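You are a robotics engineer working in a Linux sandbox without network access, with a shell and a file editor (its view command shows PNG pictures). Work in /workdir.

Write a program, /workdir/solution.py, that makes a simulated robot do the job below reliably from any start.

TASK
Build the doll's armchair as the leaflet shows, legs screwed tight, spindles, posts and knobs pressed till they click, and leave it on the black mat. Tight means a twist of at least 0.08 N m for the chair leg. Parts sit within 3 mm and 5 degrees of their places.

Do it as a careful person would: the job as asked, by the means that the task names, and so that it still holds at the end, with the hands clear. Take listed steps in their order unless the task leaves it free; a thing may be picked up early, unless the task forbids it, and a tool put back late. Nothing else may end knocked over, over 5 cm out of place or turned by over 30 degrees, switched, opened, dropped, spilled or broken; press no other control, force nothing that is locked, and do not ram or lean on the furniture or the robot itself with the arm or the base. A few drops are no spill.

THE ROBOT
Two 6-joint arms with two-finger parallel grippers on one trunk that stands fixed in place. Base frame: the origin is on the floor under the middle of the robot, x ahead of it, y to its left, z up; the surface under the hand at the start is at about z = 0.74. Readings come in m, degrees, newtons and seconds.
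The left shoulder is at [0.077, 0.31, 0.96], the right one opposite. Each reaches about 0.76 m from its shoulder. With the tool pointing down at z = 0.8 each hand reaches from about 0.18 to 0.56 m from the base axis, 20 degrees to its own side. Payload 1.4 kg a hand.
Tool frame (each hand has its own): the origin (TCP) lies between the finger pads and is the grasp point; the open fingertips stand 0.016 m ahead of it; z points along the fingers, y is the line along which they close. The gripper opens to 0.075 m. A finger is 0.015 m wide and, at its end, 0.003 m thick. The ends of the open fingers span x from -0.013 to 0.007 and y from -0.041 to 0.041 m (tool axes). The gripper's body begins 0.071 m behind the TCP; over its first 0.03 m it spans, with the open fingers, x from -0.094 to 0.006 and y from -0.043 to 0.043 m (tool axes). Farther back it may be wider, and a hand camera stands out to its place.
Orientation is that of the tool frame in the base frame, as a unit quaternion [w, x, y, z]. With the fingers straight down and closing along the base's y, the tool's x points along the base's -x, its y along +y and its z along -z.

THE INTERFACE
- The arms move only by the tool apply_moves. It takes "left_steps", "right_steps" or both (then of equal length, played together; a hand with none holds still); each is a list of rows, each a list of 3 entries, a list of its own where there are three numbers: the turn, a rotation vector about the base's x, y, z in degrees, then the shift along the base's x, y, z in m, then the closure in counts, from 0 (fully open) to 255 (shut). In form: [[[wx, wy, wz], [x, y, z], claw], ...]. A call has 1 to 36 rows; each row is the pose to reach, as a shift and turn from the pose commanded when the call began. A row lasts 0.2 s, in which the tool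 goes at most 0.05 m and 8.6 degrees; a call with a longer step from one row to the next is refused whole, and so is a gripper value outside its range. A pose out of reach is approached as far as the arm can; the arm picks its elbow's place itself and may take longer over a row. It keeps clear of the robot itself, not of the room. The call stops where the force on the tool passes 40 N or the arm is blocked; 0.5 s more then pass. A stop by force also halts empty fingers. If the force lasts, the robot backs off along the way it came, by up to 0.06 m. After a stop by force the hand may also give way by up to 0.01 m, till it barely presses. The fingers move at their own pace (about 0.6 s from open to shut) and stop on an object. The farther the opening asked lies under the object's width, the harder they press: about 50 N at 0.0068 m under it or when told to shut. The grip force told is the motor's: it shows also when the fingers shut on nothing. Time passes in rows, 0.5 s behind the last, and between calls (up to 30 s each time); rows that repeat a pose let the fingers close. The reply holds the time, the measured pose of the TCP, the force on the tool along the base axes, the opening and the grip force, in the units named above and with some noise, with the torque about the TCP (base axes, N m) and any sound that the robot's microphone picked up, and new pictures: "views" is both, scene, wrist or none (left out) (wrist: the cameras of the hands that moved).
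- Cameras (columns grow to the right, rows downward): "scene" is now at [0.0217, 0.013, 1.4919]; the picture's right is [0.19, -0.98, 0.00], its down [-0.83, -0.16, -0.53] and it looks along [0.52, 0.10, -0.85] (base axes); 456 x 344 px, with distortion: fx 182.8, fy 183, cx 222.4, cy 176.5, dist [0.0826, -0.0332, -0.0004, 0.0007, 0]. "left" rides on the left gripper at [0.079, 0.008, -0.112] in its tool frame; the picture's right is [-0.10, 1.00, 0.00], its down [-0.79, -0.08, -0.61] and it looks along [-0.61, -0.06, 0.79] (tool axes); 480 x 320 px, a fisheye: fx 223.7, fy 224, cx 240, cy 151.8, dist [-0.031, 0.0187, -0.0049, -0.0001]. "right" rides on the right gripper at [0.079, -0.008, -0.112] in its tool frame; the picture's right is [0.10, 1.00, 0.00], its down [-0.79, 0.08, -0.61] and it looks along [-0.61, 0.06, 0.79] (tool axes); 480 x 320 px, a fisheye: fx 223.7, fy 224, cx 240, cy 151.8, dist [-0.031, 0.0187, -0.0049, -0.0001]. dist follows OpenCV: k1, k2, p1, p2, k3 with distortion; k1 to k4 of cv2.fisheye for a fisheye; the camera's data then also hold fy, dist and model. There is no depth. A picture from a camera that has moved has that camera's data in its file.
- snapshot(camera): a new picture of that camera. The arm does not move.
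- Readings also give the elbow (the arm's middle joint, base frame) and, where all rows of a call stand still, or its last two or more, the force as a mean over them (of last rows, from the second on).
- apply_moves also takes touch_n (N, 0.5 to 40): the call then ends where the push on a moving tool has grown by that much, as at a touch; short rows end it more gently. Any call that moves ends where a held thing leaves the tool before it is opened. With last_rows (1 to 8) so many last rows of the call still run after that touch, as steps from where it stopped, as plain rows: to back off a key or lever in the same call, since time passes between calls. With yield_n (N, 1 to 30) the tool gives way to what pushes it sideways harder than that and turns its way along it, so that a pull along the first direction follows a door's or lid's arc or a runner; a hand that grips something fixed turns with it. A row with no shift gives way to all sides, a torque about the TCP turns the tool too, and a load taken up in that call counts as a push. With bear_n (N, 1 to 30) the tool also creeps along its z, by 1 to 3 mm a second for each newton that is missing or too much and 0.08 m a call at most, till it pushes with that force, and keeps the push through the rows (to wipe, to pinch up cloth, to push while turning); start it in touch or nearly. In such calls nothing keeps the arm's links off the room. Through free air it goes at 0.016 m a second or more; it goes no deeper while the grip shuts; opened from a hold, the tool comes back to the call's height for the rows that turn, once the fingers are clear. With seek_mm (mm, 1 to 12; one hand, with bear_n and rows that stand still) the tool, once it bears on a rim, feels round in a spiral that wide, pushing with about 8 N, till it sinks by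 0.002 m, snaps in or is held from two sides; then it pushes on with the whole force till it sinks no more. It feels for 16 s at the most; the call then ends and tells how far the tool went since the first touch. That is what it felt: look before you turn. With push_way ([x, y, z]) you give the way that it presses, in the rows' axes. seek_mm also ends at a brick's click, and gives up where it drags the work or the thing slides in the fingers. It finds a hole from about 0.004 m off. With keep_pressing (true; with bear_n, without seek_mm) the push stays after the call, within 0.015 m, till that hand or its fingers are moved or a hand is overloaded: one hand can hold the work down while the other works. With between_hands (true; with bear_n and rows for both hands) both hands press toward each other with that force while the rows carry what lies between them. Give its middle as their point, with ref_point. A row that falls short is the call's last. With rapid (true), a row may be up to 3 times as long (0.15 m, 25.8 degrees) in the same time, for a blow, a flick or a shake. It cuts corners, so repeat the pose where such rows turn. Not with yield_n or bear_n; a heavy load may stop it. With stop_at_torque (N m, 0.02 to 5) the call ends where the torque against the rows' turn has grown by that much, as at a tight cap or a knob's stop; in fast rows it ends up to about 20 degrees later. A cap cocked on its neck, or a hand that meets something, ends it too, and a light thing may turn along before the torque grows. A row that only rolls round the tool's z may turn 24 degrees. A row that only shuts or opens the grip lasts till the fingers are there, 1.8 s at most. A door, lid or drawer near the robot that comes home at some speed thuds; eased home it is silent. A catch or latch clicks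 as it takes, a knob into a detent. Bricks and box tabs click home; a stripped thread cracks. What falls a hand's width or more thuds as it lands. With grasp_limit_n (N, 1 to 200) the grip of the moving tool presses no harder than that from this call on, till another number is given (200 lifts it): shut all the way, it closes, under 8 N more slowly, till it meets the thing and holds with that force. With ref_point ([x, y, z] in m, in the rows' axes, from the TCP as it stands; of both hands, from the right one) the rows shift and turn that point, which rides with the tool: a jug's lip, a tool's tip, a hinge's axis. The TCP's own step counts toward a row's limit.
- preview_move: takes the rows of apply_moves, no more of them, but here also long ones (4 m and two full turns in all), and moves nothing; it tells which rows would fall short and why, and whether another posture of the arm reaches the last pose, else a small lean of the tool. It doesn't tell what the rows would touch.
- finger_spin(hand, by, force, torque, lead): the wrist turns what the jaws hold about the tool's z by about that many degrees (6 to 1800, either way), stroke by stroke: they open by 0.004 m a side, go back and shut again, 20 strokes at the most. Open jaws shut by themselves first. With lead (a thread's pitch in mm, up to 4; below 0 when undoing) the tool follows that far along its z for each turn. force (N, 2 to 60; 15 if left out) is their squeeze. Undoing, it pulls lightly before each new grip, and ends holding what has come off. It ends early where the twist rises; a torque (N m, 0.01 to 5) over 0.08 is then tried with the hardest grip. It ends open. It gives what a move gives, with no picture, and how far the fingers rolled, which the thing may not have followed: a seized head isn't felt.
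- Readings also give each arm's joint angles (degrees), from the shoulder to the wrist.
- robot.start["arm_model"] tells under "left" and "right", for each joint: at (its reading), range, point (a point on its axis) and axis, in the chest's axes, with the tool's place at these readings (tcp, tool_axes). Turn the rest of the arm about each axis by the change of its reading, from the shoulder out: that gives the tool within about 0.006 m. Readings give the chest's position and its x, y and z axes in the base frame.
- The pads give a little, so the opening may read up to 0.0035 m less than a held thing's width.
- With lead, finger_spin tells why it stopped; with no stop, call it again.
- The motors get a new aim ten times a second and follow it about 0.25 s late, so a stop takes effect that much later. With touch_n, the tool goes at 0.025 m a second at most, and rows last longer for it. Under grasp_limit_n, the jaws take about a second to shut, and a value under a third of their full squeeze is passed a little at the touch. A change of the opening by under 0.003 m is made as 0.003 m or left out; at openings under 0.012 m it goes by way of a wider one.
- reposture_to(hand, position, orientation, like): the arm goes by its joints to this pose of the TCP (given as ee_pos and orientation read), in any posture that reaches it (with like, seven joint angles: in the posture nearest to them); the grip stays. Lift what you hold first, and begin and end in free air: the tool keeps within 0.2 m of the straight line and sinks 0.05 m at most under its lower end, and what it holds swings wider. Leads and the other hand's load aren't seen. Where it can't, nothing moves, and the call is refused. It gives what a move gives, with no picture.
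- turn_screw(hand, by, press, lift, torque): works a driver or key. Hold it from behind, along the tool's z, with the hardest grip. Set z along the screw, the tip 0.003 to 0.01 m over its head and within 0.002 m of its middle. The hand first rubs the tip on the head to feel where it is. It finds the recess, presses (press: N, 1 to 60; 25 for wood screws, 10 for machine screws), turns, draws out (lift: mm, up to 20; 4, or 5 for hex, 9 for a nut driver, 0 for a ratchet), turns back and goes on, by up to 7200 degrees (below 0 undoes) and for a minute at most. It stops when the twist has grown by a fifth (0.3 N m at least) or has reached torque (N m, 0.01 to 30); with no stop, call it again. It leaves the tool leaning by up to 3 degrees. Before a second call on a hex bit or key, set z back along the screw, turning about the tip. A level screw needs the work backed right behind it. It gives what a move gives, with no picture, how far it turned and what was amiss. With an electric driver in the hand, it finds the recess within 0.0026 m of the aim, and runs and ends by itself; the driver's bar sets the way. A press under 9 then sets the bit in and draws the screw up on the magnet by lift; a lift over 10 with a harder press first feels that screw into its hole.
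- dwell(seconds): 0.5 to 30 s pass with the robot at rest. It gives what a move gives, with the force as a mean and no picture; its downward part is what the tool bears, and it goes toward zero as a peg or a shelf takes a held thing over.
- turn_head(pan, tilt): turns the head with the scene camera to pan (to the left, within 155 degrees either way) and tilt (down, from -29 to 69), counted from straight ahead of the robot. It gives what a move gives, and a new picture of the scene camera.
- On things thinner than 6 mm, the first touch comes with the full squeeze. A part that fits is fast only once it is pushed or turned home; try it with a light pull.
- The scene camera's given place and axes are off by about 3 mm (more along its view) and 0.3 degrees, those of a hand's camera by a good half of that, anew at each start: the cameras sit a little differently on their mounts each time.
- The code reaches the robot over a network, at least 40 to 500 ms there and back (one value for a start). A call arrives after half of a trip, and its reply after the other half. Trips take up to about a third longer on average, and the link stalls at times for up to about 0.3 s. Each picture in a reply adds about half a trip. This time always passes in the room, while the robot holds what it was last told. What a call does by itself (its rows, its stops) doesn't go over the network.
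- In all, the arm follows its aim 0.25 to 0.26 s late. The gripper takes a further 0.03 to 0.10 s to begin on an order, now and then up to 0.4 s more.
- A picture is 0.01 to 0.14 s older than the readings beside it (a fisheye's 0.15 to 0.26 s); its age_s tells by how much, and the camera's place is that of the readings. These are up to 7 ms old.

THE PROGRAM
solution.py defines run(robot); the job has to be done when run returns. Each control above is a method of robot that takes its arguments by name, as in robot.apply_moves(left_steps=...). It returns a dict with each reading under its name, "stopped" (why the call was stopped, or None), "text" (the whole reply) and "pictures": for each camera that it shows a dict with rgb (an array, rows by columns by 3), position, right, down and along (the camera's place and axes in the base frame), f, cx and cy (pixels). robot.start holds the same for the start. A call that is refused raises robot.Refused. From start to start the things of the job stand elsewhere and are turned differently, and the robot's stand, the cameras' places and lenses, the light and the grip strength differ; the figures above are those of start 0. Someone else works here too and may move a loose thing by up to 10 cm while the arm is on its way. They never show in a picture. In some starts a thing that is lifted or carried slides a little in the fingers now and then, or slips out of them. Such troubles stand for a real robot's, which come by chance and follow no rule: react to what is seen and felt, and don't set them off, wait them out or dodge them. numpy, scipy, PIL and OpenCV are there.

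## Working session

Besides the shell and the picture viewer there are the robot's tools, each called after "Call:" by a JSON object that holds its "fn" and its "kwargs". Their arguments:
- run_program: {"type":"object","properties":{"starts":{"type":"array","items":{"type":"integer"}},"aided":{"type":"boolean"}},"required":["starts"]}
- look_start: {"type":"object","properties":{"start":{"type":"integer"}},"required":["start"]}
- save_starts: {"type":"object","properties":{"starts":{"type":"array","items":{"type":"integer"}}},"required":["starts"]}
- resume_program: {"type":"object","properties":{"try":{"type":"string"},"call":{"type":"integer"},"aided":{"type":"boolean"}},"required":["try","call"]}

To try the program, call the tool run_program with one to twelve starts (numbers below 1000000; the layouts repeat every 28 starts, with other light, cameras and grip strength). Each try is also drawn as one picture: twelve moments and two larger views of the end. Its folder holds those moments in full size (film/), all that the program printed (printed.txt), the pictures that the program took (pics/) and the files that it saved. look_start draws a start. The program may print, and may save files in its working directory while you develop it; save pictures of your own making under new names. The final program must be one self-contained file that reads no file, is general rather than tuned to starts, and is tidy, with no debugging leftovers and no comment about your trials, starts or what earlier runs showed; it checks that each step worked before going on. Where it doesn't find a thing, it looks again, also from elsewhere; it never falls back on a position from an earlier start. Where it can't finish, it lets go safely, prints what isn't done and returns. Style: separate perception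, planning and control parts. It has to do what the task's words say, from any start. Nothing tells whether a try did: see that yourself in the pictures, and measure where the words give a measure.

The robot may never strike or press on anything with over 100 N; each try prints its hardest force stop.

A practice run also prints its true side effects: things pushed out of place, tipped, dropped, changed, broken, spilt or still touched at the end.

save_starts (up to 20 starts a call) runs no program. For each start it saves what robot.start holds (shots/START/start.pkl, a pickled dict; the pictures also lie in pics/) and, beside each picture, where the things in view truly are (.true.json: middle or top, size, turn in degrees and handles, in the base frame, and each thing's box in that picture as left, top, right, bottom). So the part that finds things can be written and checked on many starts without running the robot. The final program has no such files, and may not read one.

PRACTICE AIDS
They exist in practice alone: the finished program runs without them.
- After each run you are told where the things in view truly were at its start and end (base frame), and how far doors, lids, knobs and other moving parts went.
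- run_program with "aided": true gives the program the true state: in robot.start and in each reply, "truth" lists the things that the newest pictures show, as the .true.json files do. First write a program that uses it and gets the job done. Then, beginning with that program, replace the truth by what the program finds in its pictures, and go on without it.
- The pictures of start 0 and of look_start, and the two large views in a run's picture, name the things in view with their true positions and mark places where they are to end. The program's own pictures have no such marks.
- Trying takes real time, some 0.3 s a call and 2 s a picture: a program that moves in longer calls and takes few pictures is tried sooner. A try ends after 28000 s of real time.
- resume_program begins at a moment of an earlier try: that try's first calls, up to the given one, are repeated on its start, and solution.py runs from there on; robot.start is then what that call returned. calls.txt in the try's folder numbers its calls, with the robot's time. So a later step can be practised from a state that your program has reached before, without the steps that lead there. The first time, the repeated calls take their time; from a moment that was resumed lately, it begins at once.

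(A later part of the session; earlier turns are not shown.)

```bash
cd /workdir && cat src/e_planning.py src/f_grasping.py
```

```text
# ======================================================================================
# Planning: clearances and routes.
# ======================================================================================

ROUTE_MARGIN = 0.015
JOINT_LEVERS = vec(0.45, 0.45, 0.35, 0.28, 0.22, 0.12)


class Stuck(Exception):
    """A step cannot be done, or did not work."""


def clearance(probes, obstacles, enough=0.03):
    """For each set of balls in a stack, the least distance to any obstacle; what is beyond enough is not told apart."""
    least = np.full(len(probes), enough)
    if not probes.size:
        return least
    middles = (probes[..., :3].min(1) + probes[..., :3].max(1)) / 2
    radii = (np.linalg.norm(probes[..., :3] - middles[:, None], axis=-1) + probes[..., 3]).max(1)
    for thing in obstacles:
        near = np.flatnonzero(thing.clearance(middles) < radii + enough)
        if len(near):
            least[near] = np.minimum(least[near], (thing.clearance(probes[near, :, :3]) - probes[near, :, 3]).min(1))
    return least


class Space:
    """The room that one hand has to move in, at some opening and with what it holds.

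    Unless others are given, the other hand counts where it is now. With bare, the load is left out.
    """

    def __init__(self, world, hand, width=None, ignoring=(), others=None, bare=False):
        self.hand = hand
        width = hand.width if width is None else width
        load = world.assembly(hand.held) if hand.held else []
        things = world.surroundings() + (world.other(hand).things if others is None else others)
        self.floor = [world.mat, world.border]
        self.obstacles = [thing for thing in things if thing not in [*load, *ignoring, *self.floor, world.bench]]
        self.obstacles.append(Thing("neighbours", NEIGHBOURS, np.eye(4), parent=world.station))
        fingers, housing, camera = (np.vstack([carry_probes(thing.local, thing.probes) for thing in things])
                                    for things in np.split(np.array(hand.body(None, hand.q, width)[:4]), (2, 3)))
        for group in (fingers, housing, camera):
            group[:, 3] += 0.03 * np.maximum(np.linalg.norm(group[:, :3], axis=1) - 0.02, 0)
        self.groups = [fingers, housing, camera] + [carry_probes(inverse(hand.T) @ part.T, part.probes) for part in load if not bare]
        self.error = hand.error_at(hand.q)

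    def clearance(self, q, tools=None):
        """The clearance at each of a stack of joint vectors. The fingers may come nearer to the bench than the rest."""
        frames = self.hand.linkage.links(q)
        tools = frames[-1] @ self.error if tools is None else tools
        stacks = [carry_probes(tools, group) for group in self.groups]
        stacks += [carry_probes(frames[joint] @ place, shapes[0].probes[:-16:6]) for joint, place, shapes in LINKS[1:]]
        over_bench = [clearance(stack, self.floor) for stack in stacks]
        over_bench[0] += 0.005 * (over_bench[0] > -0.0005)
        return np.min(over_bench + [clearance(stack, self.obstacles) for stack in stacks], axis=0)

    def clearance_at(self, tools):
        """The clearance at each of a stack of true tool poses; negative where the arm cannot get there."""
        q = self.hand.rough_joints(tools)
        return np.where(leeway(q) > 1, self.clearance(np.nan_to_num(q), tools), -1.0)

    def withdrawal(self, T):
        """A pose straight back from T, in the plane of the pads, where the hand is well clear; None if there is none."""
        distances, angles = np.arange(0, 0.091, 0.0075), np.radians(vec(0, 25, 50, 75, -25))
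        ways = T @ np.array([[shift(d * math.sin(a), 0, -d * math.cos(a)) for d in distances] for a in angles])
        room = self.clearance_at(ways.reshape(-1, 4, 4)).reshape(ways.shape[:2])
        free = np.minimum.accumulate(room[:, 1:], axis=1) > np.clip(room[0, 0] - 0.001, -0.003, 0.002)
        merit = np.minimum(room, ROUTE_MARGIN)[:, 1:] - 0.05 * np.abs(distances[1:] - 0.05) - 0.002 * np.abs(angles)[:, None]
        return ways[:, 1:][free][merit[free].argmax()] if free.any() else None

    def passes(self, a, b, room_a, room_b):
        """Whether the straight way between two joint vectors is free. Near its ends it may be as tight as they are."""
        span = length(np.radians(b - a) * JOINT_LEVERS)
        share = np.linspace(0, 1, int(span / 0.012) + 3)[1:-1]
        needed = np.minimum(ROUTE_MARGIN, np.minimum(room_a + 0.1 * span * share, room_b + 0.1 * span * (1 - share))) - 0.002
        return all((self.clearance(a + np.outer(share[i::3], b - a)) > needed[i::3]).all() for i in range(min(3, len(share))))

    def waypoints(self, start, goal, count):
        """Postures above and around the straight way."""
        random = np.random.default_rng(count)
        share = np.clip(random.uniform(-0.3, 1.3, (count, 1)), 0, 1)
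        tools = self.hand.linkage.tool(start + share * (goal - start) + random.normal(0, 1, (count, 6)) * count / 25)
        tools[:, :3, 3] += random.uniform((-0.1, -0.06, 0), (0.03, 0.06, 0.3), (count, 3)) * random.uniform(0.2, 1, (count, 1))
        q = self.hand.linkage.joints(tools)
        q[:, 3:] = np.clip(q[:, 3:], JOINT_LIMITS[3:, 0] + 6, JOINT_LIMITS[3:, 1] - 6)
        return q[leeway(q) > 4]

    def route(self, goal):
        """Joint vectors that lead to the goal on free straight ways."""
        ends = np.array([self.hand.q, goal])
        end_room = self.clearance(ends)
        if self.passes(*ends, *end_room):
            return [goal]
        for count in (100, 400):
            vias = self.waypoints(*ends, count)
            room = self.clearance(vias)
            nodes, room = np.vstack([ends, vias[room > ROUTE_MARGIN]]), np.r_[end_room, room[room > ROUTE_MARGIN]]
            cost = np.linalg.norm(np.radians(nodes[:, None] - nodes) * JOINT_LEVERS, axis=-1) + 0.02
            cost += 0.5 * (np.maximum(1.0 - origin(self.hand.linkage.tool(nodes))[:, 2], 0) + 4 * (0.03 - room))
            cost[0, 1], free = np.inf, set()
            for _ in range(count // 2):
                way = cheapest_way(cost, 0, 1)
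                if way is None:
                    break
                for a, b in zip(way, way[1:]):
                    if (a, b) not in free and not self.passes(nodes[a], nodes[b], room[a], room[b]):
                        cost[a, b] = np.inf
                        cost[:, b] += 0.03 * (b != 1)
                        cost[a] += 0.03 * (a != 0)
                        break
                    free.add((a, b))
                else:
                    return list(nodes[way[1:]])
        raise Stuck(f"no free way for the {self.hand.side} hand")


def cheapest_way(cost, start, goal):
    total, before = dijkstra(np.where(np.isfinite(cost), cost, 0), indices=start, return_predecessors=True)
    if not np.isfinite(total[goal]):
        return None
    way = [goal]
    while way[0] != start:
        way.insert(0, before[way[0]])
    return way


# ======================================================================================
# Planning: how to hold each part, where to set it down for a new grip, and where to look from.
# ======================================================================================

BACK_OFF = 0.045
LIFT = 0.035
FINGER_GAP = 0.009
RELEASE_GAP = 0.005
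REGRIP_COST = 3.0


class Grip(NamedTuple):
    pose: np.ndarray
    width: float
    cost: float


class Site(NamedTuple):
    """Where a part is taken or left: its pose, how far it must rise to be free, and the fingers' gap to it."""
    pose: np.ndarray
    lift: float
    gap: float = FINGER_GAP
    cost: float = 0.0


class Move(NamedTuple):
    """One carry. The poses are the part's, turned about its axis to suit the grip."""
    hand: Hand
    grip: Grip
    source: np.ndarray
    target: Site
    last: bool


def grip_on(point, width, cost, lean, bearing=0, pad=(-2, 0, 4)):
    """The tool, leaning from a part's -z towards a bearing, with a point of its pads at a point of the part."""
    return Grip(tool_pose(millimetres(point), bearing, lean) @ pose(-millimetres(pad)), width / 1000, cost)


def rod_grips(name, *holds):
    """Grips round a turned part. A hold is a height, a cost and some leans; the steep leans are for a part that lies."""
    shape, grips = SHAPES[name][0], []
    for height, cost, leans in holds:
        radius = 1000 * shape.radius_at(height / 1000)
        for lean in leans:
            pad = (-1, 0, 18 - radius if lean >= 60 else 4)
            grips.append(grip_on((0, 0, height), 2 * radius, cost + (abs(lean - 10) / 50) ** 2, lean, pad=pad))
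    housing = Thing("housing", HOUSING, np.eye(4))
    return [grip for grip in grips if housing.clearance(carry(inverse(grip.pose), shape.probes[:, :3])).min() > 0.008]


def board_grips(points, width, bearing, leans):
    """Grips across a board, with the fingertips just above its underside."""
    return [grip_on((x, y, 2.5 + 16 * math.cos(math.radians(lean)) + 5 * math.sin(math.radians(abs(lean)))), width,
                    cost + (abs(lean - 10) / 50) ** 2, lean, bearing + way, pad=(0, 0, 0))
            for x, y, cost in points for lean in leans for way in (0, 180)]


GRIPS = {"leg": rod_grips("leg", (56, 0, (0, 15, 30, 45, 60, 90))),
         "spindle": rod_grips("spindle", (118, 0, (-20, 10, 20, 30, 40, 50, 60)), (60, 0.3, (70, 90))),
         "tall post": rod_grips("tall post", (132, 0, (-20, 10, 20, 30, 40, 50, 60)), (85, 0.3, (70, 90))),
         "short post": rod_grips("short post", (64, 0, (-20, 10, 20, 30, 40, 50, 60)), (38, 0.3, (70, 90))),
         "arm": board_grips([(-8, 0, 0)], 28, 0, (-20, 0, 20, 30, 45, 60)),
         "crest": board_grips([(0, 0, 0)], 20, 90, (-20, 0, 20, 30, 45, 60)),
         "knob": [grip_on((0, 0, 9.5), 19, (abs(lean - 45) / 100) ** 2, lean, pad=(-1, 0, 8.5)) for lean in (30, 45, 60, 75, 90, 105)]}
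SPINS = {name: turns(2, np.arange(0, 360, 15 if isinstance(SHAPES[name][0], Turning) else 360)) for name in SHAPES}


def strain(q):
    """How awkward a posture is; infinite if the arm cannot take it."""
    free = leeway(q)
    awkward = 3 / np.maximum(free, 1) + 0.15 * (q[..., 5] / 90) ** 2 + 0.3 * (q[..., 4] / 70) ** 2
    return np.where(free > 2, awkward, np.inf)


def tightness(room):
    return np.where(room > 0.001, 0.004 / np.maximum(room, 0.001), np.inf)


def stations(tools, lift):
    """For tool poses at a site: those, the poses backed off along the fingers, and the lifted ones."""
    return np.array([tools, tools @ shift(z=-BACK_OFF / 2), tools @ shift(z=-BACK_OFF), shift(z=lift / 2) @ tools, shift(z=lift) @ tools])


def rough_cost(hand, tools, lift):
    """A lower bound of what it costs to take or leave a part with these tool poses."""
    lowest = carry(tools, millimetres([(98, 0, -100), (-94, 0, -63), (0, 43, -63), (0, -43, -63), (0, 0, 14)]))[..., 2].min(-1)
    cost = np.full(len(tools), np.inf)
    on = lowest > TABLE
    cost[on] = strain(hand.rough_joints(stations(tools[on], lift)[::2])).max(0) + tightness(0.03)
    return cost


def best_hold(world, part, hand, grip, site):
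    """The cost of holding a part like this at a site, and the pose of the part that suits the grip best."""
    poses = site.pose @ SPINS[part.name]
    cost = rough_cost(hand, poses @ grip.pose, site.lift)
    some = np.flatnonzero(np.isfinite(cost))
    if not len(some):
        return np.inf, site.pose
    tools = stations(poses[some] @ grip.pose, site.lift)
    space = Space(world, hand, grip.width + 2 * site.gap, world.assembly(part), others=[], bare=True)
    room = space.clearance_at(tools.reshape(-1, 4, 4)).reshape(tools.shape[:2]).min(0)
    cost[some] += tightness(room) - tightness(0.03)
    return cost.min(), poses[cost.argmin()]


def resting_places(world, part, count=30):
    """Free places on the bench where a part may be set down, in all its turns."""
    shape, sites = part.shapes[0], []
    things = [thing for thing in world.surroundings() if thing not in (part, world.mat, world.bench, world.border)]
    spots = vec([(x, y, TABLE + 0.01) for x in np.arange(0.22, 0.6, 0.035) for y in np.arange(-0.42, 0.43, 0.035)])
    off_mat = np.abs(carry(inverse(world.station.T), spots)[:, :2]).max(1) - MAT_SIDE / 2
    spots = spots[world.on_bench(spots, shape.radius + 0.02) & (np.abs(off_mat) > min(shape.radius, 0.02))]
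    room = np.min([np.linalg.norm(spots[:, None, :2] - carry(thing.T, thing.probes[:, :3])[:, :2], axis=-1).min(1)
                   for thing in things], axis=0) - shape.radius
    costs = 0.02 / np.maximum(room + 0.03, 0.001) + np.abs(spots[:, 0] - 0.35) + np.abs(np.abs(spots[:, 1]) - 0.15)
    for i in np.argsort(costs)[:count]:
        for rest in RESTS[part.name][:2 if part.name in ("leg", "knob") else 1]:
            for yaw in np.arange(0, 360, 360 if upright_turning(part, rest) else 30):
                sites.append(Site(shift(*spots[i, :2], world.floor_at(spots[i])) @ turn(z=yaw) @ rest, LIFT, cost=costs[i]))
    room = clearance(carry_probes(np.array([site.pose for site in sites]), part.probes), things)
    return [site for site, free in zip(sites, room) if free > 0.012]


def plan_carry(world, part, target):
    """The first carry on the best way to a site: straight there, or by a place for a new grip. A held part keeps its grip."""
    options = [(hand, grip) for hand in world.hands for grip in GRIPS[part.name]]
    source = Site(part.T, LIFT)
    sites, spins, holds = [source, target], SPINS[part.name], {}
    if part.state == "held":
        options.insert(0, (part.parent, Grip(inverse(part.local), part.parent.width, 0)))
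        holds[0, 0] = part.T

    def estimates(some):
        poses = np.array([site.pose for site in some])[:, None] @ spins
        return vec([rough_cost(hand, (poses @ grip.pose).reshape(-1, 4, 4), some[0].lift).reshape(len(some), -1).min(1)
                    + grip.cost / 2 for hand, grip in options])

    def confirmed(*entries):
        """Replace estimates by true costs. Tells whether they were all true already."""
        for option, site in entries:
            if (option, site) not in holds:
                cost, holds[option, site] = best_hold(world, part, *options[option], sites[site])
                table[option, site] = cost + options[option][1].cost / 2
                return False
        return True

    def move(option, site):
        return Move(*options[option], holds[option, 0], sites[site]._replace(pose=holds[option, site]), site == 1)

    table = np.hstack([estimates([source]), estimates([target])])
    if part.state == "held":
        table[0, 0], table[1:, 0] = -1, np.inf
    while True:
        direct = table[:, :2].sum(1)
        best = direct.argmin()
        if not np.isfinite(direct[best]) or confirmed((best, 0), (best, 1)):
            break
    if direct[best] < REGRIP_COST + 2:
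        return move(best, 1)
    places = resting_places(world, part)
    sites, table = sites + places, np.hstack([table, estimates(places)])
    extra = vec([site.cost for site in places]) + REGRIP_COST
    while True:
        there, onward = table[:, :1] + table[:, 2:], table[:, 1:2] + table[:, 2:]
        total = there.min(0) + np.minimum(onward.min(0), 30 + extra) + extra
        place = total.argmin()
        first, second = there[:, place].argmin(), onward[:, place].argmin()
        if total[place] >= direct[best]:
            break
        if confirmed((first, 0), (second, 1), (first, place + 2), (second, place + 2)):
            return move(first, place + 2)
    if np.isfinite(direct[best]):
        return move(best, 1)
    raise Stuck(f"no way to take hold of the {part.name}")


def viewpoint(world, hand, point, others=None, distance=0.2, across=None):
    """A free tool pose from which a hand's camera sees a point well; if a direction is given, from across that."""
    tools, costs = [], []
    for bearing, elevation, aside, reach in itertools.product(range(-120, 121, 15), (20, 35, 50, 65), (-25, 0, 25), (0.85, 1.1, 1.4)):
        T = tool_pose((0, 0, 0), bearing + aside, 72 - elevation)
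        sight = tool_pose((0, 0, 0), bearing, 90 - elevation)[:3, 2]
        tools.append(pose(point - distance * reach * sight - carry(T, origin(hand.camera.local))) @ T)
        alike = 0 if across is None else math.cos(math.radians(bearing - heading(across))) ** 2
        costs.append(2 * reach + 1.5 * alike + abs(elevation - 40) / 50 + abs(aside) / 200)
    tools = np.array(tools)
    costs += strain(hand.rough_joints(tools)) + 0.3 * np.linalg.norm(origin(tools) - hand.position, axis=1)
    costs[origin(tools)[:, 2] < TABLE + 0.055] = np.inf
    space = Space(world, hand, others=others)
    for some in np.array_split(np.argsort(costs), 20):
        for i in some[np.isfinite(costs[some]) & (space.clearance_at(tools[some]) > 0.02)]:
            eye = origin(tools[i] @ hand.camera.local)
            around = point + 0.012 * vec([(0, 0, 1), (1, 0, 0.5), (-1, 0, 0.5), (0, 1, 0.5), (0, -1, 0.5)])
            ranges = cast(eye, unit(around - eye), space.obstacles)[0]
            if (ranges > np.linalg.norm(around - eye, axis=1) - 0.025).all():
                return tools[i]
    return None


def plan_strokes(world, leg):
    """The hand, the grip and the widest range of turns in which a leg on its stud can be turned."""
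    angles, plans = np.arange(0, 360, 5), []
    for hand, grip in itertools.product(world.hands, GRIPS["leg"][:4]):
        tools = leg.T @ turns(2, angles) @ grip.pose
        q = hand.rough_joints(np.array([tools, tools @ shift(z=-0.02)]))
        free = (leeway(q) > 4).all(0) & (np.abs(q[0, :, 4]) < 65)
        space = Space(world, hand, grip.width + 2 * FINGER_GAP, [leg], others=[], bare=True)
        free[free] = space.clearance_at(tools[free]) > 0.012
        for first in np.flatnonzero(free & ~np.roll(free, 1)):
            span = angles[np.roll(free, -first).argmin() - 1]
            used = min(span, 170)
            plans.append((used / (1 + grip.cost), hand, grip, angles[first] + (span + used) / 2, used))
    best = max(plans, key=lambda plan: plan[0], default=(0,))
    if best[0] < 10:
        raise Stuck("no room to turn a leg")
    return best[1:]


# ======================================================================================
# Planning: turning the chair over. By a leg it is laid on its side; by the seat's edge it is stood up.
# ======================================================================================

CHAIR_MIDDLE = millimetres(0, 0, -20)
HOVER = 0.01
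FORK_OPENING = 0.036


class Turnover(NamedTuple):
    hand: Hand
    grip: Grip
    path: np.ndarray
    tipped: float = 0.0


def hovering(world, rotations, middles):
    """Poses of the chair, turned like this and with its middle over these points, in which it just touches the mat."""
    balls = np.vstack([carry_probes(inverse(world.chair.T) @ part.T, part.probes) for part in world.assembly(world.chair)])
    poses = rotations.copy()
    poses[..., :2, 3] = middles[..., :2] - (rotations[..., :3, :3] @ CHAIR_MIDDLE)[..., :2]
    poses[..., 2, 3] = MAT_TOP - (rotations[..., 2, :3] @ balls[:, :3].T - balls[:, 3]).min(-1)
    return poses


def turnover_paths(world, rotvec, ends, swivels, swivel_first):
    """Paths on which the chair turns about one of its own axes, swivels about the vertical and comes to end points."""
    share = np.linspace(0, 1, 10)
    moved, tipped = (np.minimum(2.25 * share, 1), np.maximum(1.8 * share - 0.8, 0)) if swivel_first else (share, share)
    start = carry(world.chair.T, CHAIR_MIDDLE)
    tips = np.array([pose(rotation=world.chair.T[:3, :3]) @ turn(*rotvec * part) for part in tipped])
    paths = hovering(world, turns(2, np.outer(swivels, moved)) @ tips, start + (ends - start)[:, None] * moved[:, None])
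    paths[:, 0] = world.chair.T
    paths[:, 1:-1, 2, 3] += HOVER
    return paths


def turnovers(world, batches):
    """The free ones among batches of (grip, paths, costs, tilt at the end), the cheapest first."""
    options = []
    for hand, (grip, paths, costs, tipped) in itertools.product(world.hands, batches):
        tools = paths @ grip.pose
        q = hand.rough_joints(np.concatenate([tools, tools[:, [0, -1]] @ shift(z=-BACK_OFF)], 1))
        steps = np.abs(np.diff(q[:, :-2], axis=1)).max((1, 2))
        costs = costs + grip.cost + strain(q).max(1) + np.where(steps < 50, steps / 100, np.inf)
        options += [(costs[i], Turnover(hand, grip, paths[i], tipped)) for i in np.argsort(costs)[:25] if np.isfinite(costs[i])]
    load = world.assembly(world.chair)
    balls = np.vstack([carry_probes(inverse(world.chair.T) @ part.T, part.probes) for part in load])
    for _, option in sorted(options, key=lambda option: option[0])[:300]:
        hand, grip, path, _ = option
        space, tools = Space(world, hand, grip.width + 2 * FINGER_GAP, load, others=[], bare=True), path @ grip.pose
        if space.clearance_at(np.concatenate([tools, tools[[0, -1]] @ shift(z=-BACK_OFF)])).min() > 0.008:
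            room = clearance(carry_probes(path, balls), space.obstacles)
            if room[1:].min() > min(0.012, room[0] - 0.001):
                yield option


def stances(world):
    """Upright poses of the chair with all its feet on the mat, and how hard the rest of the job is in each."""
    offsets = np.linspace(-0.044, 0.044, 9)
    middles = vec([world.station.position + (x, y, 0) for x in offsets for y in offsets])
    yaws = turns(2, np.arange(-75, 61, 15))
    poses = hovering(world, np.repeat(yaws, len(middles), 0), np.tile(middles, (len(yaws), 1)))
    feet = carry(inverse(world.station.T) @ poses, millimetres([(x, y, 0) for x, y in STUDS]))
    edge = MAT_SIDE / 2 - np.abs(feet[..., :2]).max((1, 2))
    poses, costs = poses[edge > 0.018][::2], 0.02 / edge[edge > 0.018][::2]
    for seating in sum(UPPER_SEATINGS[1:5], []):
        places = (poses @ seating.pose)[:, None] @ SPINS[seating.name][::3]
        hands = world.hands[1:] if seating.name.endswith("post") else world.hands
        costs += np.min([rough_cost(hand, (places @ grip.pose).reshape(-1, 4, 4), seating.mouths[0] + 0.015).reshape(len(poses), -1).min(1)
                         + grip.cost for hand in hands for grip in GRIPS[seating.name]], axis=0).clip(0, 5) / 2
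    return poses, costs


def lying_side(chair):
    """For the chair on its side: the bearing, in its own axes, of the seat's edge that is uppermost."""
    return 90 * round(heading(chair.T[2, :3]) / 90)


def tipped_back(side, angle):
    """The upright chair, in its own axes, tipped so that one side rises and the feet of the other stay down."""
    return turn_about(turn(z=side)[:3, :3] @ millimetres(-70 if side % 180 else -63, 0, -118), turn(z=side - 90)[:3, 0] * angle)


def lowering(chair, tool, side, tipped):
    """The chair's pose on its four feet, and the tool's way there while the raised edge of the seat rests on one finger."""
    poses = chair @ inverse(tipped_back(side, tipped)) @ np.array([tipped_back(side, angle) for angle in np.linspace(tipped, 0, 4)])
    edge = carry(poses, turn(z=side)[:3, 0][None] * 0.08 + (0, 0, -0.018))[:, 0]
    return poses[-1], [pose(point - edge[0]) @ tool for point in edge]


def plan_standing(world, goals):
    """How to stand up the chair that lies on its side; None if there is no way. It may end tipped on two feet."""
    upward, side = world.chair.T[2, :3], lying_side(world.chair)
    rim = turn(z=side) @ shift(0.074 if side % 180 else 0.067, 0, -0.009)
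    grips = [Grip(rim @ turn(z=slant) @ turn(y=-90) @ turn(z=roll), 0.018, abs(slant) / 40) for slant in (-20, 0, 20) for roll in (90, -90)]
    poses, costs = goals
    batches = []
    for short in (0, 10, 20):
        ends = poses @ tipped_back(side, short)
        rotvec = swing(ends[0, 2, :3], upward)
        swivels = wrap(vec([heading(T[:3, 0]) for T in ends]) - heading((world.chair.T @ turn(*rotvec))[:3, 0]))
        paths = turnover_paths(world, rotvec, carry(ends, CHAIR_MIDDLE[None])[:, 0], swivels, True)
        batches += [(grip, paths, costs + short / 40 + np.abs(swivels) / 300, short) for grip in grips]
    for option in turnovers(world, batches):
        tool = lowering(option.path[-1], option.path[-1] @ option.grip.pose, side, option.tipped)[1][-1]
        space = Space(world, option.hand, FORK_OPENING, world.assembly(world.chair), others=[], bare=True)
        if space.clearance_at(np.array([tool, tool @ shift(z=-BACK_OFF)])).min() > 0.006:
            return option
    return None


def plan_laying(world, goals):
    """How to lay the upturned chair on its side so that it can then be stood up. It hangs from the leg that its weight tightens."""
    ends, swivels = map(vec, zip(*[(world.station.position + (x, y, 0), swivel) for x in (-0.035, 0, 0.035) for y in (-0.035, 0, 0.035)
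                                   for swivel in range(-45, 46, 15)]))
    batches = []
    for side in (0, 90, 180, 270):
        downward, axis = turn(z=side)[:3, 0], turn(z=side - 90)[:3, 0]
        leg = min(LEG_SEATINGS, key=lambda seating: origin(seating.pose) @ (downward - axis))
        paths = turnover_paths(world, axis * SIDE_ANGLE, ends, swivels, False)
        costs = np.abs(swivels) / 100 + 8 * np.linalg.norm(origin(paths[:, -1])[:, :2] - world.station.position[:2], axis=1)
        costs += 2 * (side % 180 == 0)
        for lean, bearing in itertools.product((-60, -45, 45, 60), range(0, 360, 30)):
            grip = grip_on((0, 0, 54), 23, 0.3 * (lean < 0), lean, bearing)
            batches.append((grip._replace(pose=leg.pose @ grip.pose), paths, costs, 0))
    upturned, tried = world.chair.local, []
    for option in turnovers(world, batches):
        if len(tried) < 20 and not any(np.allclose(option.path[-1], end) for end in tried):
            tried.append(option.path[-1])
            world.chair.local = option.path[-1]
            onward = plan_standing(world, goals)
            world.chair.local = upturned
            if onward:
                return option
    raise Stuck("no way to turn the chair over")
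```

```bash
cd /workdir && cat src/g_control.py src/h_skills.py src/i_job.py; cat tools/dbg.py exp.py tools/build.sh
```

```text
# ======================================================================================
# Control: driving soft joints with friction to true poses.
# ======================================================================================

STIFFNESS = np.radians(vec(80, 80, 80, 10, 10, 10))
FRICTION = vec(0.35, 0.55, 0.75, 0.65, 0.6, 0.55)
FULL_OPENING = 0.075


def claw_for(width):
    return int(np.interp(width, (0, 0.019, 0.0461, FULL_OPENING), (255, 190, 100, 0)))


def wind_up(linkage, q, force, point):
    """How many degrees the joints must be aimed past their place to exert a force at a point given in the tool's axes."""
    lever = linkage.tool(q)[:3, :3] @ point
    return linkage.jacobian(q).T @ np.r_[np.cross(lever, force), force] / STIFFNESS


class Servo:
    """Keeps track of what one arm was told, and aims its joints past their places by what friction takes."""

    def __init__(self, hand):
        self.hand, self.claw, self.push = hand, 0, None
        self.bias, self.friction = np.zeros(6), FRICTION.copy()
        self.forget()

    def load(self, q):
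        """The wind-up for the force that the hand is to exert."""
        return np.zeros(6) if self.push is None else wind_up(self.hand.linkage, q, *self.push)

    def aims(self, path):
        """Joint aims for a path of joint vectors."""
        q, lag, out = self.hand.q, self.aim - self.hand.q - self.load(self.hand.q), []
        for step in path:
            lag = np.clip(lag + 5 * (step - q), self.bias - self.friction, self.bias + self.friction)
            out.append(step + lag + self.load(step))
            q = step
        return out

    def correction(self, goal, joints):
        """An aim that brings the chosen joints to the goal and leaves the others stuck."""
        q = self.hand.q
        way = np.sign(goal - q) * joints
        lag = self.aim - q - self.load(q) - self.bias
        lag = np.where(way == 0, lag, way * np.maximum(way * lag, 0.8 * self.friction))
        return q + (goal - q) * joints + lag + self.bias + self.load(q)

    def learn(self, way):
        """After a free move: how far the joints that moved this way stayed behind their aims."""
        lag = self.aim - self.hand.q - self.load(self.hand.q)
        miss = (lag - self.bias - way * self.friction) * np.abs(way)
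        if not self.sure:
            self.aim = self.sent = self.aim - miss
            self.sure = bool(np.abs(way).sum() >= 4)
        elif np.abs(miss).max() < 2:
            self.bias += 0.15 * miss
            self.friction = np.clip(self.friction + 0.08 * miss * way, 0.5 * FRICTION, 2 * FRICTION)

    def forget(self):
        """The robot changed the aim by itself."""
        self.aim = self.sent = self.hand.q + self.bias + self.load(self.hand.q)
        self.queue, self.sure = [], False

    def enqueue(self, aims):
        self.queue += [(np.clip(aim, JOINT_LIMITS[:, 0] + 0.5, JOINT_LIMITS[:, 1] - 0.5), self.claw) for aim in aims]
        self.aim = self.queue[-1][0]

    def rows(self):
        """Rows for as much of the queue as one call takes."""
        base = last = self.hand.linkage.tool(self.sent)
        rows = []
        while self.queue and len(rows) < 36:
            aim, claw = self.queue[0]
            T = self.hand.linkage.tool(aim)
            rotvec = rotvec_of(T[:3, :3] @ base[:3, :3].T)
            if length(rotvec) > 150:
                break
            if gap(last, T)[0] > 0.048 or length(rotvec - (rows[-1][0] if rows else 0)) > 8.4:
                self.queue.insert(0, ((self.sent + aim) / 2, claw))
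                continue
            rows.append([rotvec.tolist(), (origin(T) - origin(base)).tolist(), claw])
            self.sent, last = self.queue.pop(0)[0], T
        return rows


def paced(hand, corners, step):
    """Joint vectors along straight ways through the corners, about step metres or a row's turn apart, easing in and out."""
    corners = np.vstack([hand.q, *corners])
    tools = hand.linkage.tool(corners)
    spans = np.maximum(np.linalg.norm(np.radians(np.diff(corners, axis=0)) * JOINT_LEVERS, axis=1) / step,
                       [gap(*pair)[1] / 7.3 + 1e-6 for pair in zip(tools, tools[1:])])
    marks = np.r_[0, np.cumsum(spans)]
    count = math.ceil(marks[-1]) + 2
    lengths = np.minimum(1, np.minimum(np.arange(count) + 1, count - np.arange(count)) / 3)
    along = np.cumsum(lengths) / lengths.sum() * marks[-1]
    return list(np.stack([np.interp(along, marks, column) for column in corners.T], 1))


class Rig:
    """The robot's controls, in terms of true poses."""

    def __init__(self, robot, world):
        self.robot, self.world = robot, world
        self.servos = {hand: Servo(hand) for hand in world.hands}
        self.heard = ""

    def call(self, control, **arguments):
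        reply = getattr(self.robot, control)(**arguments)
        if "left_ee_pos" in reply:
            for hand in self.world.hands:
                hand.read(reply)
        self.heard += reply["text"]
        return reply

    def play(self, hand, aims, later=False):
        """Send joint aims, now or along with the next ones. Tells why the robot stopped, if it did."""
        servo = self.servos[hand]
        servo.enqueue(aims)
        while servo.queue and not later:
            reply = self.call("apply_moves", **{hand.side + "_steps": servo.rows()})
            if reply["stopped"]:
                servo.forget()
                return reply["stopped"]
        return None

    def sweep(self, hand, corners, step, free=True):
        path, servo = paced(hand, corners, step), self.servos[hand]
        stopped = self.play(hand, servo.aims(path))
        if free and not stopped:
            last = path[-1] - path[max(len(path) - 4, 0)]
            servo.learn(np.sign(last) * (np.abs(last) > 0.5))
        return stopped

    def glide(self, hand, *poses, step=0.012, free=True):
        """Move the tool on straight lines through these poses."""
        corners, last = [], hand.T
        for T in poses:
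            distance, angle = gap(last, T)
            count = int(max(distance / 0.015, angle / 5)) + 1
            corners += [hand.joints_for(blend(last, T, (i + 1) / count)) for i in range(count)]
            last = T
        if leeway(np.array(corners)).min() < -1:
            raise Stuck(f"a straight move is out of the {hand.side} hand's reach")
        return self.sweep(hand, corners, step, free)

    def travel(self, hand, T, step=0.04):
        """Take the tool to a pose by a free way."""
        goal = hand.joints_for(T)
        if leeway(goal) < 0:
            raise Stuck(f"a pose is out of the {hand.side} hand's reach")
        stopped = self.sweep(hand, Space(self.world, hand).route(goal), step)
        if not stopped and length(np.radians(goal - hand.q) * JOINT_LEVERS) > 0.012:
            stopped = self.sweep(hand, [goal], step)
        return stopped

    def settle(self, hand, T, points=((0, 0, 0.01),), within=0.0006, slack=0.002, tries=5):
        """Nudge the joints until points of the tool are level with where this pose has them, and about as high."""
        servo = self.servos[hand]
        for _ in range(tries):
            miss = carry(T, points) - carry(hand.T, points)
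            if np.abs(miss[:, :2]).max() < within and np.abs(miss[:, 2]).max() < slack and gap(T, hand.T)[1] < 1.0:
                return True
            goal = hand.joints_for(T)
            if leeway(goal) < 0:
                return False
            joints = np.abs(np.radians(goal - hand.q)) * JOINT_LEVERS > within / 3
            if self.play(hand, [servo.correction(goal, joints)] * 2):
                return False
        return False

    def exert(self, hand, force=None, point=None, rows=2, later=False):
        """Wind the joints up so that the hand exerts a force at a point that rides with it; with no force, relax."""
        servo = self.servos[hand]
        relaxed = servo.aim - servo.load(hand.q)
        servo.push = None if force is None else (vec(force), carry(inverse(hand.T), point))
        return self.play(hand, list(np.linspace(servo.aim, relaxed + servo.load(hand.q), rows + 1)[1:]), later)

    def set_opening(self, hand, width, later=False):
        servo = self.servos[hand]
        servo.claw = claw_for(width)
        return self.play(hand, [servo.aim] * 2, later)

    def pictures(self, *cameras):
        return {name: self.call("snapshot", camera=name)["pictures"][name] for name in cameras}


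# ======================================================================================
# Control: looking, taking hold, setting down and fitting parts.
# ======================================================================================

DOWN = vec(0, 0, -1)
STROKE_OPENING = 0.040
THREAD_PITCH = 0.001
THREAD_LENGTH = 0.003
SURELY_FREE = 860
CHAIR_WEIGHT = 3.3


class Lost(Stuck):
    """A part is not where it should be."""

    def __init__(self, part):
        super().__init__(f"the {part.name} is not where it should be")
        self.part = part


class Skills:
    def __init__(self, rig):
        self.rig, self.world, self.chair = rig, rig.world, rig.world.chair

    def look(self, hands, *subjects):
        for part in self.world.track(self.rig.pictures(*[hand.side for hand in hands]), subjects):
            raise Lost(part)

    @staticmethod
    def unhindered(hand, stopped):
        if stopped:
            raise Stuck(f"the {hand.side} hand was stopped: {stopped}")

    def travel(self, hand, T, **options):
        self.unhindered(hand, self.rig.travel(hand, T, **options))

    def glide(self, hand, *poses, step=0.008, **options):
        self.unhindered(hand, self.rig.glide(hand, *poses, step=step, **options))

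    def park(self, hand):
        self.travel(hand, tool_pose((0.22, 0.47 * hand.linkage.sign, 1.03), 30 * hand.linkage.sign, 30))

    def make_way(self, hand, tools):
        """Park the other hand if it is near where this one is to go."""
        other = self.world.other(hand)
        bodies = [thing for T in tools for thing in hand.body_at(T, FULL_OPENING)]
        space = Space(self.world, other, others=bodies)
        space.obstacles, space.floor = bodies, []
        if space.clearance(other.q[None])[0] < 0.029:
            self.park(other)

    def post_watcher(self, hand, point, tools, others=()):
        """Bring the other hand's camera to where it sees a point from across this hand's line of sight. Gives the hands that see it."""
        other = self.world.other(hand)
        bodies = [thing for T in tools for thing in hand.body_at(T, hand.width + 2 * RELEASE_GAP)] + list(others)
        T = viewpoint(self.world, other, point, bodies + hand.things, across=point - origin(tools[0] @ hand.camera.local))
        if T is None:
            self.make_way(hand, tools)
            return [hand]
        self.travel(other, T)
        return [hand, other]

    def reach(self, hand, grip, part, opening):
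        """Bring the open fingers round a part, correcting the way by what the hand's camera sees."""
        self.make_way(hand, stations(part.T @ grip.pose, LIFT))
        self.travel(hand, part.T @ grip.pose @ shift(z=-BACK_OFF - 0.01))
        self.rig.set_opening(hand, opening)
        for distance in (BACK_OFF * 0.6, 0.0):
            self.look([hand], part)
            self.glide(hand, part.T @ grip.pose @ shift(z=-BACK_OFF * 0.6), part.T @ grip.pose @ shift(z=-distance))
        self.rig.settle(hand, part.T @ grip.pose, within=0.0015, slack=0.0015, tries=3)

    def close(self, hand, width):
        self.rig.set_opening(hand, 0.0)
        if not -0.005 < hand.width - width < 0.003:
            raise Stuck(f"the {hand.side} hand's fingers closed to {1000 * hand.width:.0f} mm, not to {1000 * width:.0f} mm")

    def take(self, hand, grip, part):
        self.reach(hand, grip, part, grip.width + 2 * FINGER_GAP)
        self.close(hand, grip.width)
        part.attach(hand)
        part.local = shift(y=-carry(part.local, origin(grip.pose))[1]) @ part.local
        part.state, hand.held = "held", part
        part.doubt = 2 * part.drift()

    def withdraw(self, hand):
        T = Space(self.world, hand).withdrawal(hand.T)
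        if T is not None:
            self.glide(hand, T, free=False)

    def release(self, hand, gap=RELEASE_GAP, home=None):
        """Open the fingers. The part stays where it is, or at its home on the chair."""
        part, hand.held = hand.held, None
        part.attach(None)
        part.state = "loose"
        if home is not None:
            part.parent, part.local, part.state = self.chair, home, "mounted"
        part.doubt = 2 * part.drift()
        self.rig.set_opening(hand, hand.width + 2 * gap + 0.002)

    def pick_up(self, part, move):
        part.local = part.local @ inverse(part.T) @ move.source
        self.take(move.hand, move.grip, part)
        self.glide(move.hand, shift(z=LIFT) @ move.hand.T, free=False)
        self.look([move.hand], part)

    def put_down(self, part, move):
        hand, place = move.hand, move.target.pose
        self.make_way(hand, stations(place @ inverse(part.local), LIFT))
        self.travel(hand, shift(z=LIFT) @ place @ inverse(part.local))
        self.look([hand], part)
        self.glide(hand, shift(z=0.005) @ place @ inverse(part.local))
        self.rig.settle(hand, shift(z=0.005) @ place @ inverse(part.local), within=0.003, tries=2)
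        self.glide(hand, shift(z=-0.001) @ place @ inverse(part.local), step=0.004, free=False)
        self.release(hand, FINGER_GAP)
        part.local = shift(*(part.middle - carry(place, part.shapes[0].centre))[:2]) @ place
        self.withdraw(hand)

    def present(self, part, move, mouth):
        """Hold a part just above the place where it meets the chair. Gives its home in the chair's axes, and the hands that see it."""
        hand, home = move.hand, inverse(self.chair.T) @ move.target.pose
        tools = [self.tool_for(part, home, height) for height in (mouth, 0, mouth + 0.02)]
        eyes = self.post_watcher(hand, origin(move.target.pose @ shift(z=mouth)), tools)
        self.travel(hand, tools[2])
        self.look(eyes, part, self.chair)
        self.glide(hand, self.tool_for(part, home, mouth + 0.02), self.tool_for(part, home, mouth + 0.005))
        return home, eyes

    def tool_for(self, part, home, height):
        """The pose of the tool with which a held part is so high above its home."""
        return self.chair.T @ home @ shift(z=height) @ inverse(part.local)

    def height_of(self, part, home):
        return (inverse(self.chair.T @ home) @ part.T)[2, 3]

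    def engage(self, part, home, mouth, eyes):
        """Lower a part past the place where it meets the chair. If it lands on the rim, lift it and aim anew."""
        hand = part.parent
        for attempt in range(10):
            self.look(eyes, part, self.chair)
            aim = home @ turn(z=137.5 * attempt) @ shift(0.0004 * max(attempt - 2, 0) ** 0.7) @ turn(z=-137.5 * attempt)
            self.rig.settle(hand, self.tool_for(part, aim, mouth + 0.003), origin(part.local)[None], within=0.0008, tries=4)
            self.glide(hand, self.tool_for(part, aim, mouth - 0.007), step=0.003, free=False)
            if self.height_of(part, home) < mouth - 0.003:
                return
            self.glide(hand, self.tool_for(part, home, mouth + 0.004), step=0.004, free=False)
        raise Stuck(f"the {part.name} does not find its place")

    def screw(self, leg):
        """Turn a leg stroke by stroke, until it is so tight that it drags the seat round while it is pressed down."""
        hand, grip, first, span = plan_strokes(self.world, leg)
        home, facing, turned = leg.local, leg.T[:3, :3], 0

        def tools(*angles):
            leg.local = home @ shift(z=max(THREAD_LENGTH - THREAD_PITCH * turned / 360, 0))
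            return [pose(leg.position, facing) @ turn(z=first - angle) @ grip.pose for angle in angles]

        def arc(start, end, **options):
            self.glide(hand, *tools(*np.linspace(start, end, int(abs(end - start) / 10) + 2)[1:]), step=0.016, **options)

        eyes = self.post_watcher(hand, leg.position, tools(span / 2, 0, span / 4, 3 * span / 4, span))
        self.travel(hand, tools(0)[0] @ shift(z=-BACK_OFF - 0.01))
        self.rig.set_opening(hand, STROKE_OPENING)
        self.look(eyes, self.chair)
        self.glide(hand, tools(0)[0] @ shift(z=-BACK_OFF / 2), *tools(0))
        while turned < 2 * SURELY_FREE:
            self.look(eyes, self.chair)
            self.rig.settle(hand, *tools(0), within=0.0012, tries=3)
            self.close(hand, grip.width)
            angle, tight = min(span, max(SURELY_FREE - turned, 0)), False
            self.rig.exert(hand, DOWN * (2 if angle == span else 5), leg.position)
            if angle:
                arc(0, angle, free=False)
            if angle < span:
                self.look(eyes[-1:], self.chair)
                before = heading(self.chair.T[:3, 0])
                while angle < span - 6 and not tight:
                    arc(angle, min(angle + 12, span), free=False)
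                    angle = min(angle + 12, span)
                    self.chair.doubt = widen(self.chair.doubt, seen_from(inverse(leg.local), spread(yaw=4)))
                    self.look(eyes[-1:], self.chair)
                    tight = wrap(before - heading(self.chair.T[:3, 0])) > 4
            turned += angle
            self.rig.exert(hand)
            self.rig.set_opening(hand, STROKE_OPENING)
            if tight:
                leg.local = home
                return self.withdraw(hand)
            arc(angle, 0)
        raise Stuck("a leg does not get tight")


# ======================================================================================
# The job.
# ======================================================================================

class Job:
    def __init__(self, robot):
        self.world = World(robot.start)
        self.rig = Rig(robot, self.world)
        self.skills = Skills(self.rig)
        self.chair = self.world.chair

    def survey(self):
        world, rig = self.world, self.rig
        for hand in world.hands:
            rig.sweep(hand, [hand.joints_for(tool_pose((0.22, 0.47 * hand.linkage.sign, 1.03), 30 * hand.linkage.sign, 30))], 0.04)
        picture = rig.pictures("scene")["scene"]
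        if not world.survey(picture):
            raise Stuck("the workplace is not found")
        view = world.view("scene", picture)
        for part in world.parts[:6]:
            world.spot(part, view)
        for hand in world.hands:
            for opening in (FULL_OPENING, 0.025):
                rig.set_opening(hand, opening)
                world.calibrate(hand, rig.pictures(hand.side)[hand.side])
        middle = world.station.position
        for hand in world.hands:
            side = hand.linkage.sign
            for T in (tool_pose((middle[0] - 0.1, middle[1] + 0.15 * side, 0.97), -15 * side, 15),
                      tool_pose((middle[0] - 0.08, middle[1] + 0.03 * side, 0.9), -30 * side, 25)):
                self.skills.travel(hand, T)
                self.skills.look([hand], self.chair)
            self.skills.park(hand)

    def bring(self, part, seating):
        """Get a part into a hand that can fit it, by way of the bench if that needs a new grip."""
        for _ in range(8):
            move = plan_carry(self.world, part, Site(self.chair.T @ seating.pose, seating.mouth + 0.02, RELEASE_GAP))
            if part.state != "held":
                self.skills.pick_up(part, move)
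            elif move.last:
                return move
            else:
                self.skills.put_down(part, move)
        raise Stuck(f"no good grip on the {part.name}")

    def choose(self, name):
        spares = [part for part in self.world.parts if part.name == name and part.state != "mounted"]
        return min(spares, key=lambda part: (("held", "loose", "racked", "unseen").index(part.state), abs(part.position[1] - self.chair.position[1])))

    def mount_leg(self, seating):
        leg, skills = self.choose("leg"), self.skills
        move = self.bring(leg, seating)
        home, eyes = skills.present(leg, move, seating.mouth)
        skills.engage(leg, home, seating.mouth, eyes)
        skills.glide(move.hand, skills.tool_for(leg, home, 0.001), step=0.003, free=False)
        skills.release(move.hand, FINGER_GAP, home)
        skills.withdraw(move.hand)
        skills.screw(leg)

# ---------------------------------------------------------------- development hooks
import pickle, time, io, base64, os, sys, traceback
np.set_printoptions(precision=4, suppress=True, linewidth=220)
DBG = dict(n=0, t0=time.time(), log=[], looks=0, t=0.0)
def mm(v, d=1): return (np.asarray(v) * 1e3).round(d)
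def tw(T): t = twist_of(T); return f"r{np.degrees(t[:3]).round(2)} t{mm(t[3:])}"
def say(*a): print(f"[{DBG['n']} {DBG['t']:.0f}s w{time.time()-DBG['t0']:.0f}]", *a, flush=True)
STANDARD = ('time_s', 'left_', 'right_', 'chest', 'head pan', 'left joints', 'right joints')
_call = Rig.call
def call(self, control, **kw):
    DBG['n'] += 1
    r = _call(self, control, **kw)
    DBG['t'] = r.get('time_s', DBG['t']); DBG['reply'] = r
    extra = [l for l in r['text'].split('\n') if l and not l.startswith(STANDARD) and control != 'snapshot']
    if extra: say(control, ' | '.join(extra))
    if control != 'snapshot':
        DBG['log'].append((DBG['n'], control, kw, {k: v for k, v in r.items() if k not in ('pictures', 'text')},
            {h.side: (s.aim.copy(), h.q.copy(), s.load(h.q), s.sure) for h, s in self.servos.items()}))
    return r
Rig.call = call
def overlay(o, sc=2):
    v = o.view; im = (255 * (v.rgb[..., ::-1] / 255.) ** 0.75).astype(np.uint8)
    im = cv2.resize(im, None, fx=sc, fy=sc, interpolation=cv2.INTER_CUBIC)
    if len(o.pixels):
        m, e = o.edges(2); good = np.minimum(2 * m * (np.abs(e) < 1), 1).max(1)
        for u, g in zip(o.pixels, good):
            c = tuple(np.round((u + .5) * sc - .5).astype(int)); cv2.circle(im, c, 1, (0, 255, 255) if g > 0.5 else (255, 0, 255), -1)
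    return np.ascontiguousarray(im[::-1, ::-1]) if v.fisheye else im[:640, :]
class _P(pickle.Pickler):
    def persistent_id(s, o):
        if isinstance(o, list) and id(o) in _SH: return ('shapes', _SH[id(o)])
        if isinstance(o, type) and globals().get(o.__name__) is o and o.__module__ == Frame.__module__: return ('class', o.__name__)
        if o is DBG.get('robot') and o is not None: return ('robot', '')
class _U(pickle.Unpickler):
    def persistent_load(s, p): return _SHN[p[1]] if p[0] == 'shapes' else globals()[p[1]] if p[0] == 'class' else DBG.get('robot')
_SHN = dict(SHAPES, MAT=MAT, BENCH=BENCH, BORDER=BENCH_BORDER, LEAFLET=LEAFLET, PEDESTAL=PEDESTAL, F1=FINGERS[1], F2=FINGERS[-1], HOUSING=HOUSING, CAMERA=CAMERA, **{f'L{i}': l[2] for i, l in enumerate(LINKS)})
_SH = {id(v): k for k, v in _SHN.items()}
def dumps(o): f = io.BytesIO(); _P(f).dump(o); return f.getvalue()
def loads(b): return _U(io.BytesIO(b)).load()
def checkpoint(o, label):
    os.makedirs('ck', exist_ok=True); open(f"ck/{DBG['n']:04d}.pkl", 'wb').write(dumps((DBG['n'], o))); say('CHECKPOINT', label)
_track = World.track; _match = World.match
def match(self, views, hands, subjects):
    fr = hands + subjects; before = [f.local for f in fr]
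    outs = _match(self, views, hands, subjects); DBG['outs'] = outs
    say('look', ' '.join('%.2f/%d' % o.support() for o in outs), *[f"| {getattr(f,'name',None) or f.side[0]} {'%.2f' % share_found(outs, self.assembly(f)) if f in subjects else ''} {tw(inverse(b)@f.local)}" for f, b in zip(fr, before)])
    return outs
def track(self, pictures, subjects=(), *a, **k):
    os.makedirs('look', exist_ok=True); name = f"look/{DBG['n']:04d}"
    open(name + '.pkl', 'wb').write(dumps((self, pictures, subjects)))
    r = _track(self, pictures, subjects, *a, **k)
    cv2.imwrite(name + '.jpg', np.hstack([overlay(o) for o in DBG['outs']]))
    return r
World.track = track; World.match = match
def status(rig, h, T=None):
    s = rig.servos[h]
    say(h.side, origin(h.T).round(4), 'q', h.q.round(0), 'lag', (s.aim - h.q - s.load(h.q)).round(1), 'F', h.force.round(1), 'M', h.torque, 'w', mm(h.width), '' if T is None else f"miss {mm(origin(h.T)-origin(T))} {rotvec_of(h.T[:3,:3]@T[:3,:3].T).round(1)}")
def develop(robot, fresh, body):
    DBG['robot'] = robot
    try:
        if STATE:
            DBG['n'], o = loads(base64.b64decode(STATE))
        else:
            o = fresh(robot)
        body(o)
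    except Exception:
        traceback.print_exc(file=sys.stdout)
    finally:
        pickle.dump(DBG['log'], open('log.pkl', 'wb')); say('END')
def fresh(robot):
    j=Job(robot); j.survey(); checkpoint(j,'surveyed'); return j
_glide=Rig.glide
def glide(self,hand,*poses,**k):
    r=_glide(self,hand,*poses,**k); status(self,hand,poses[-1]); return r
Rig.glide=glide
def body(j):
    w=j.world
    for x in sorted(LEG_SEATINGS,key=lambda x:-length(origin(w.chair.T@x.pose)-w.hands[0].linkage.foot)):
        j.mount_leg(x); say('chair',tw(w.chair.T), heading(w.chair.T[:3,0])); checkpoint(j,'leg')
def run(robot): develop(robot,fresh,body)
#!/bin/bash
# build.sh [experiment.py [checkpoint.pkl]]
cd /workdir
if [ -z "$1" ]; then cat src/*.py > solution.py; else
{ cat src/*.py tools/dbg.py; if [ -n "$2" ]; then echo "STATE='$(base64 -w0 $2)'"; else echo "STATE=None"; fi; cat $1; } > solution.py; fi
python3 -m py_compile solution.py && echo built
```

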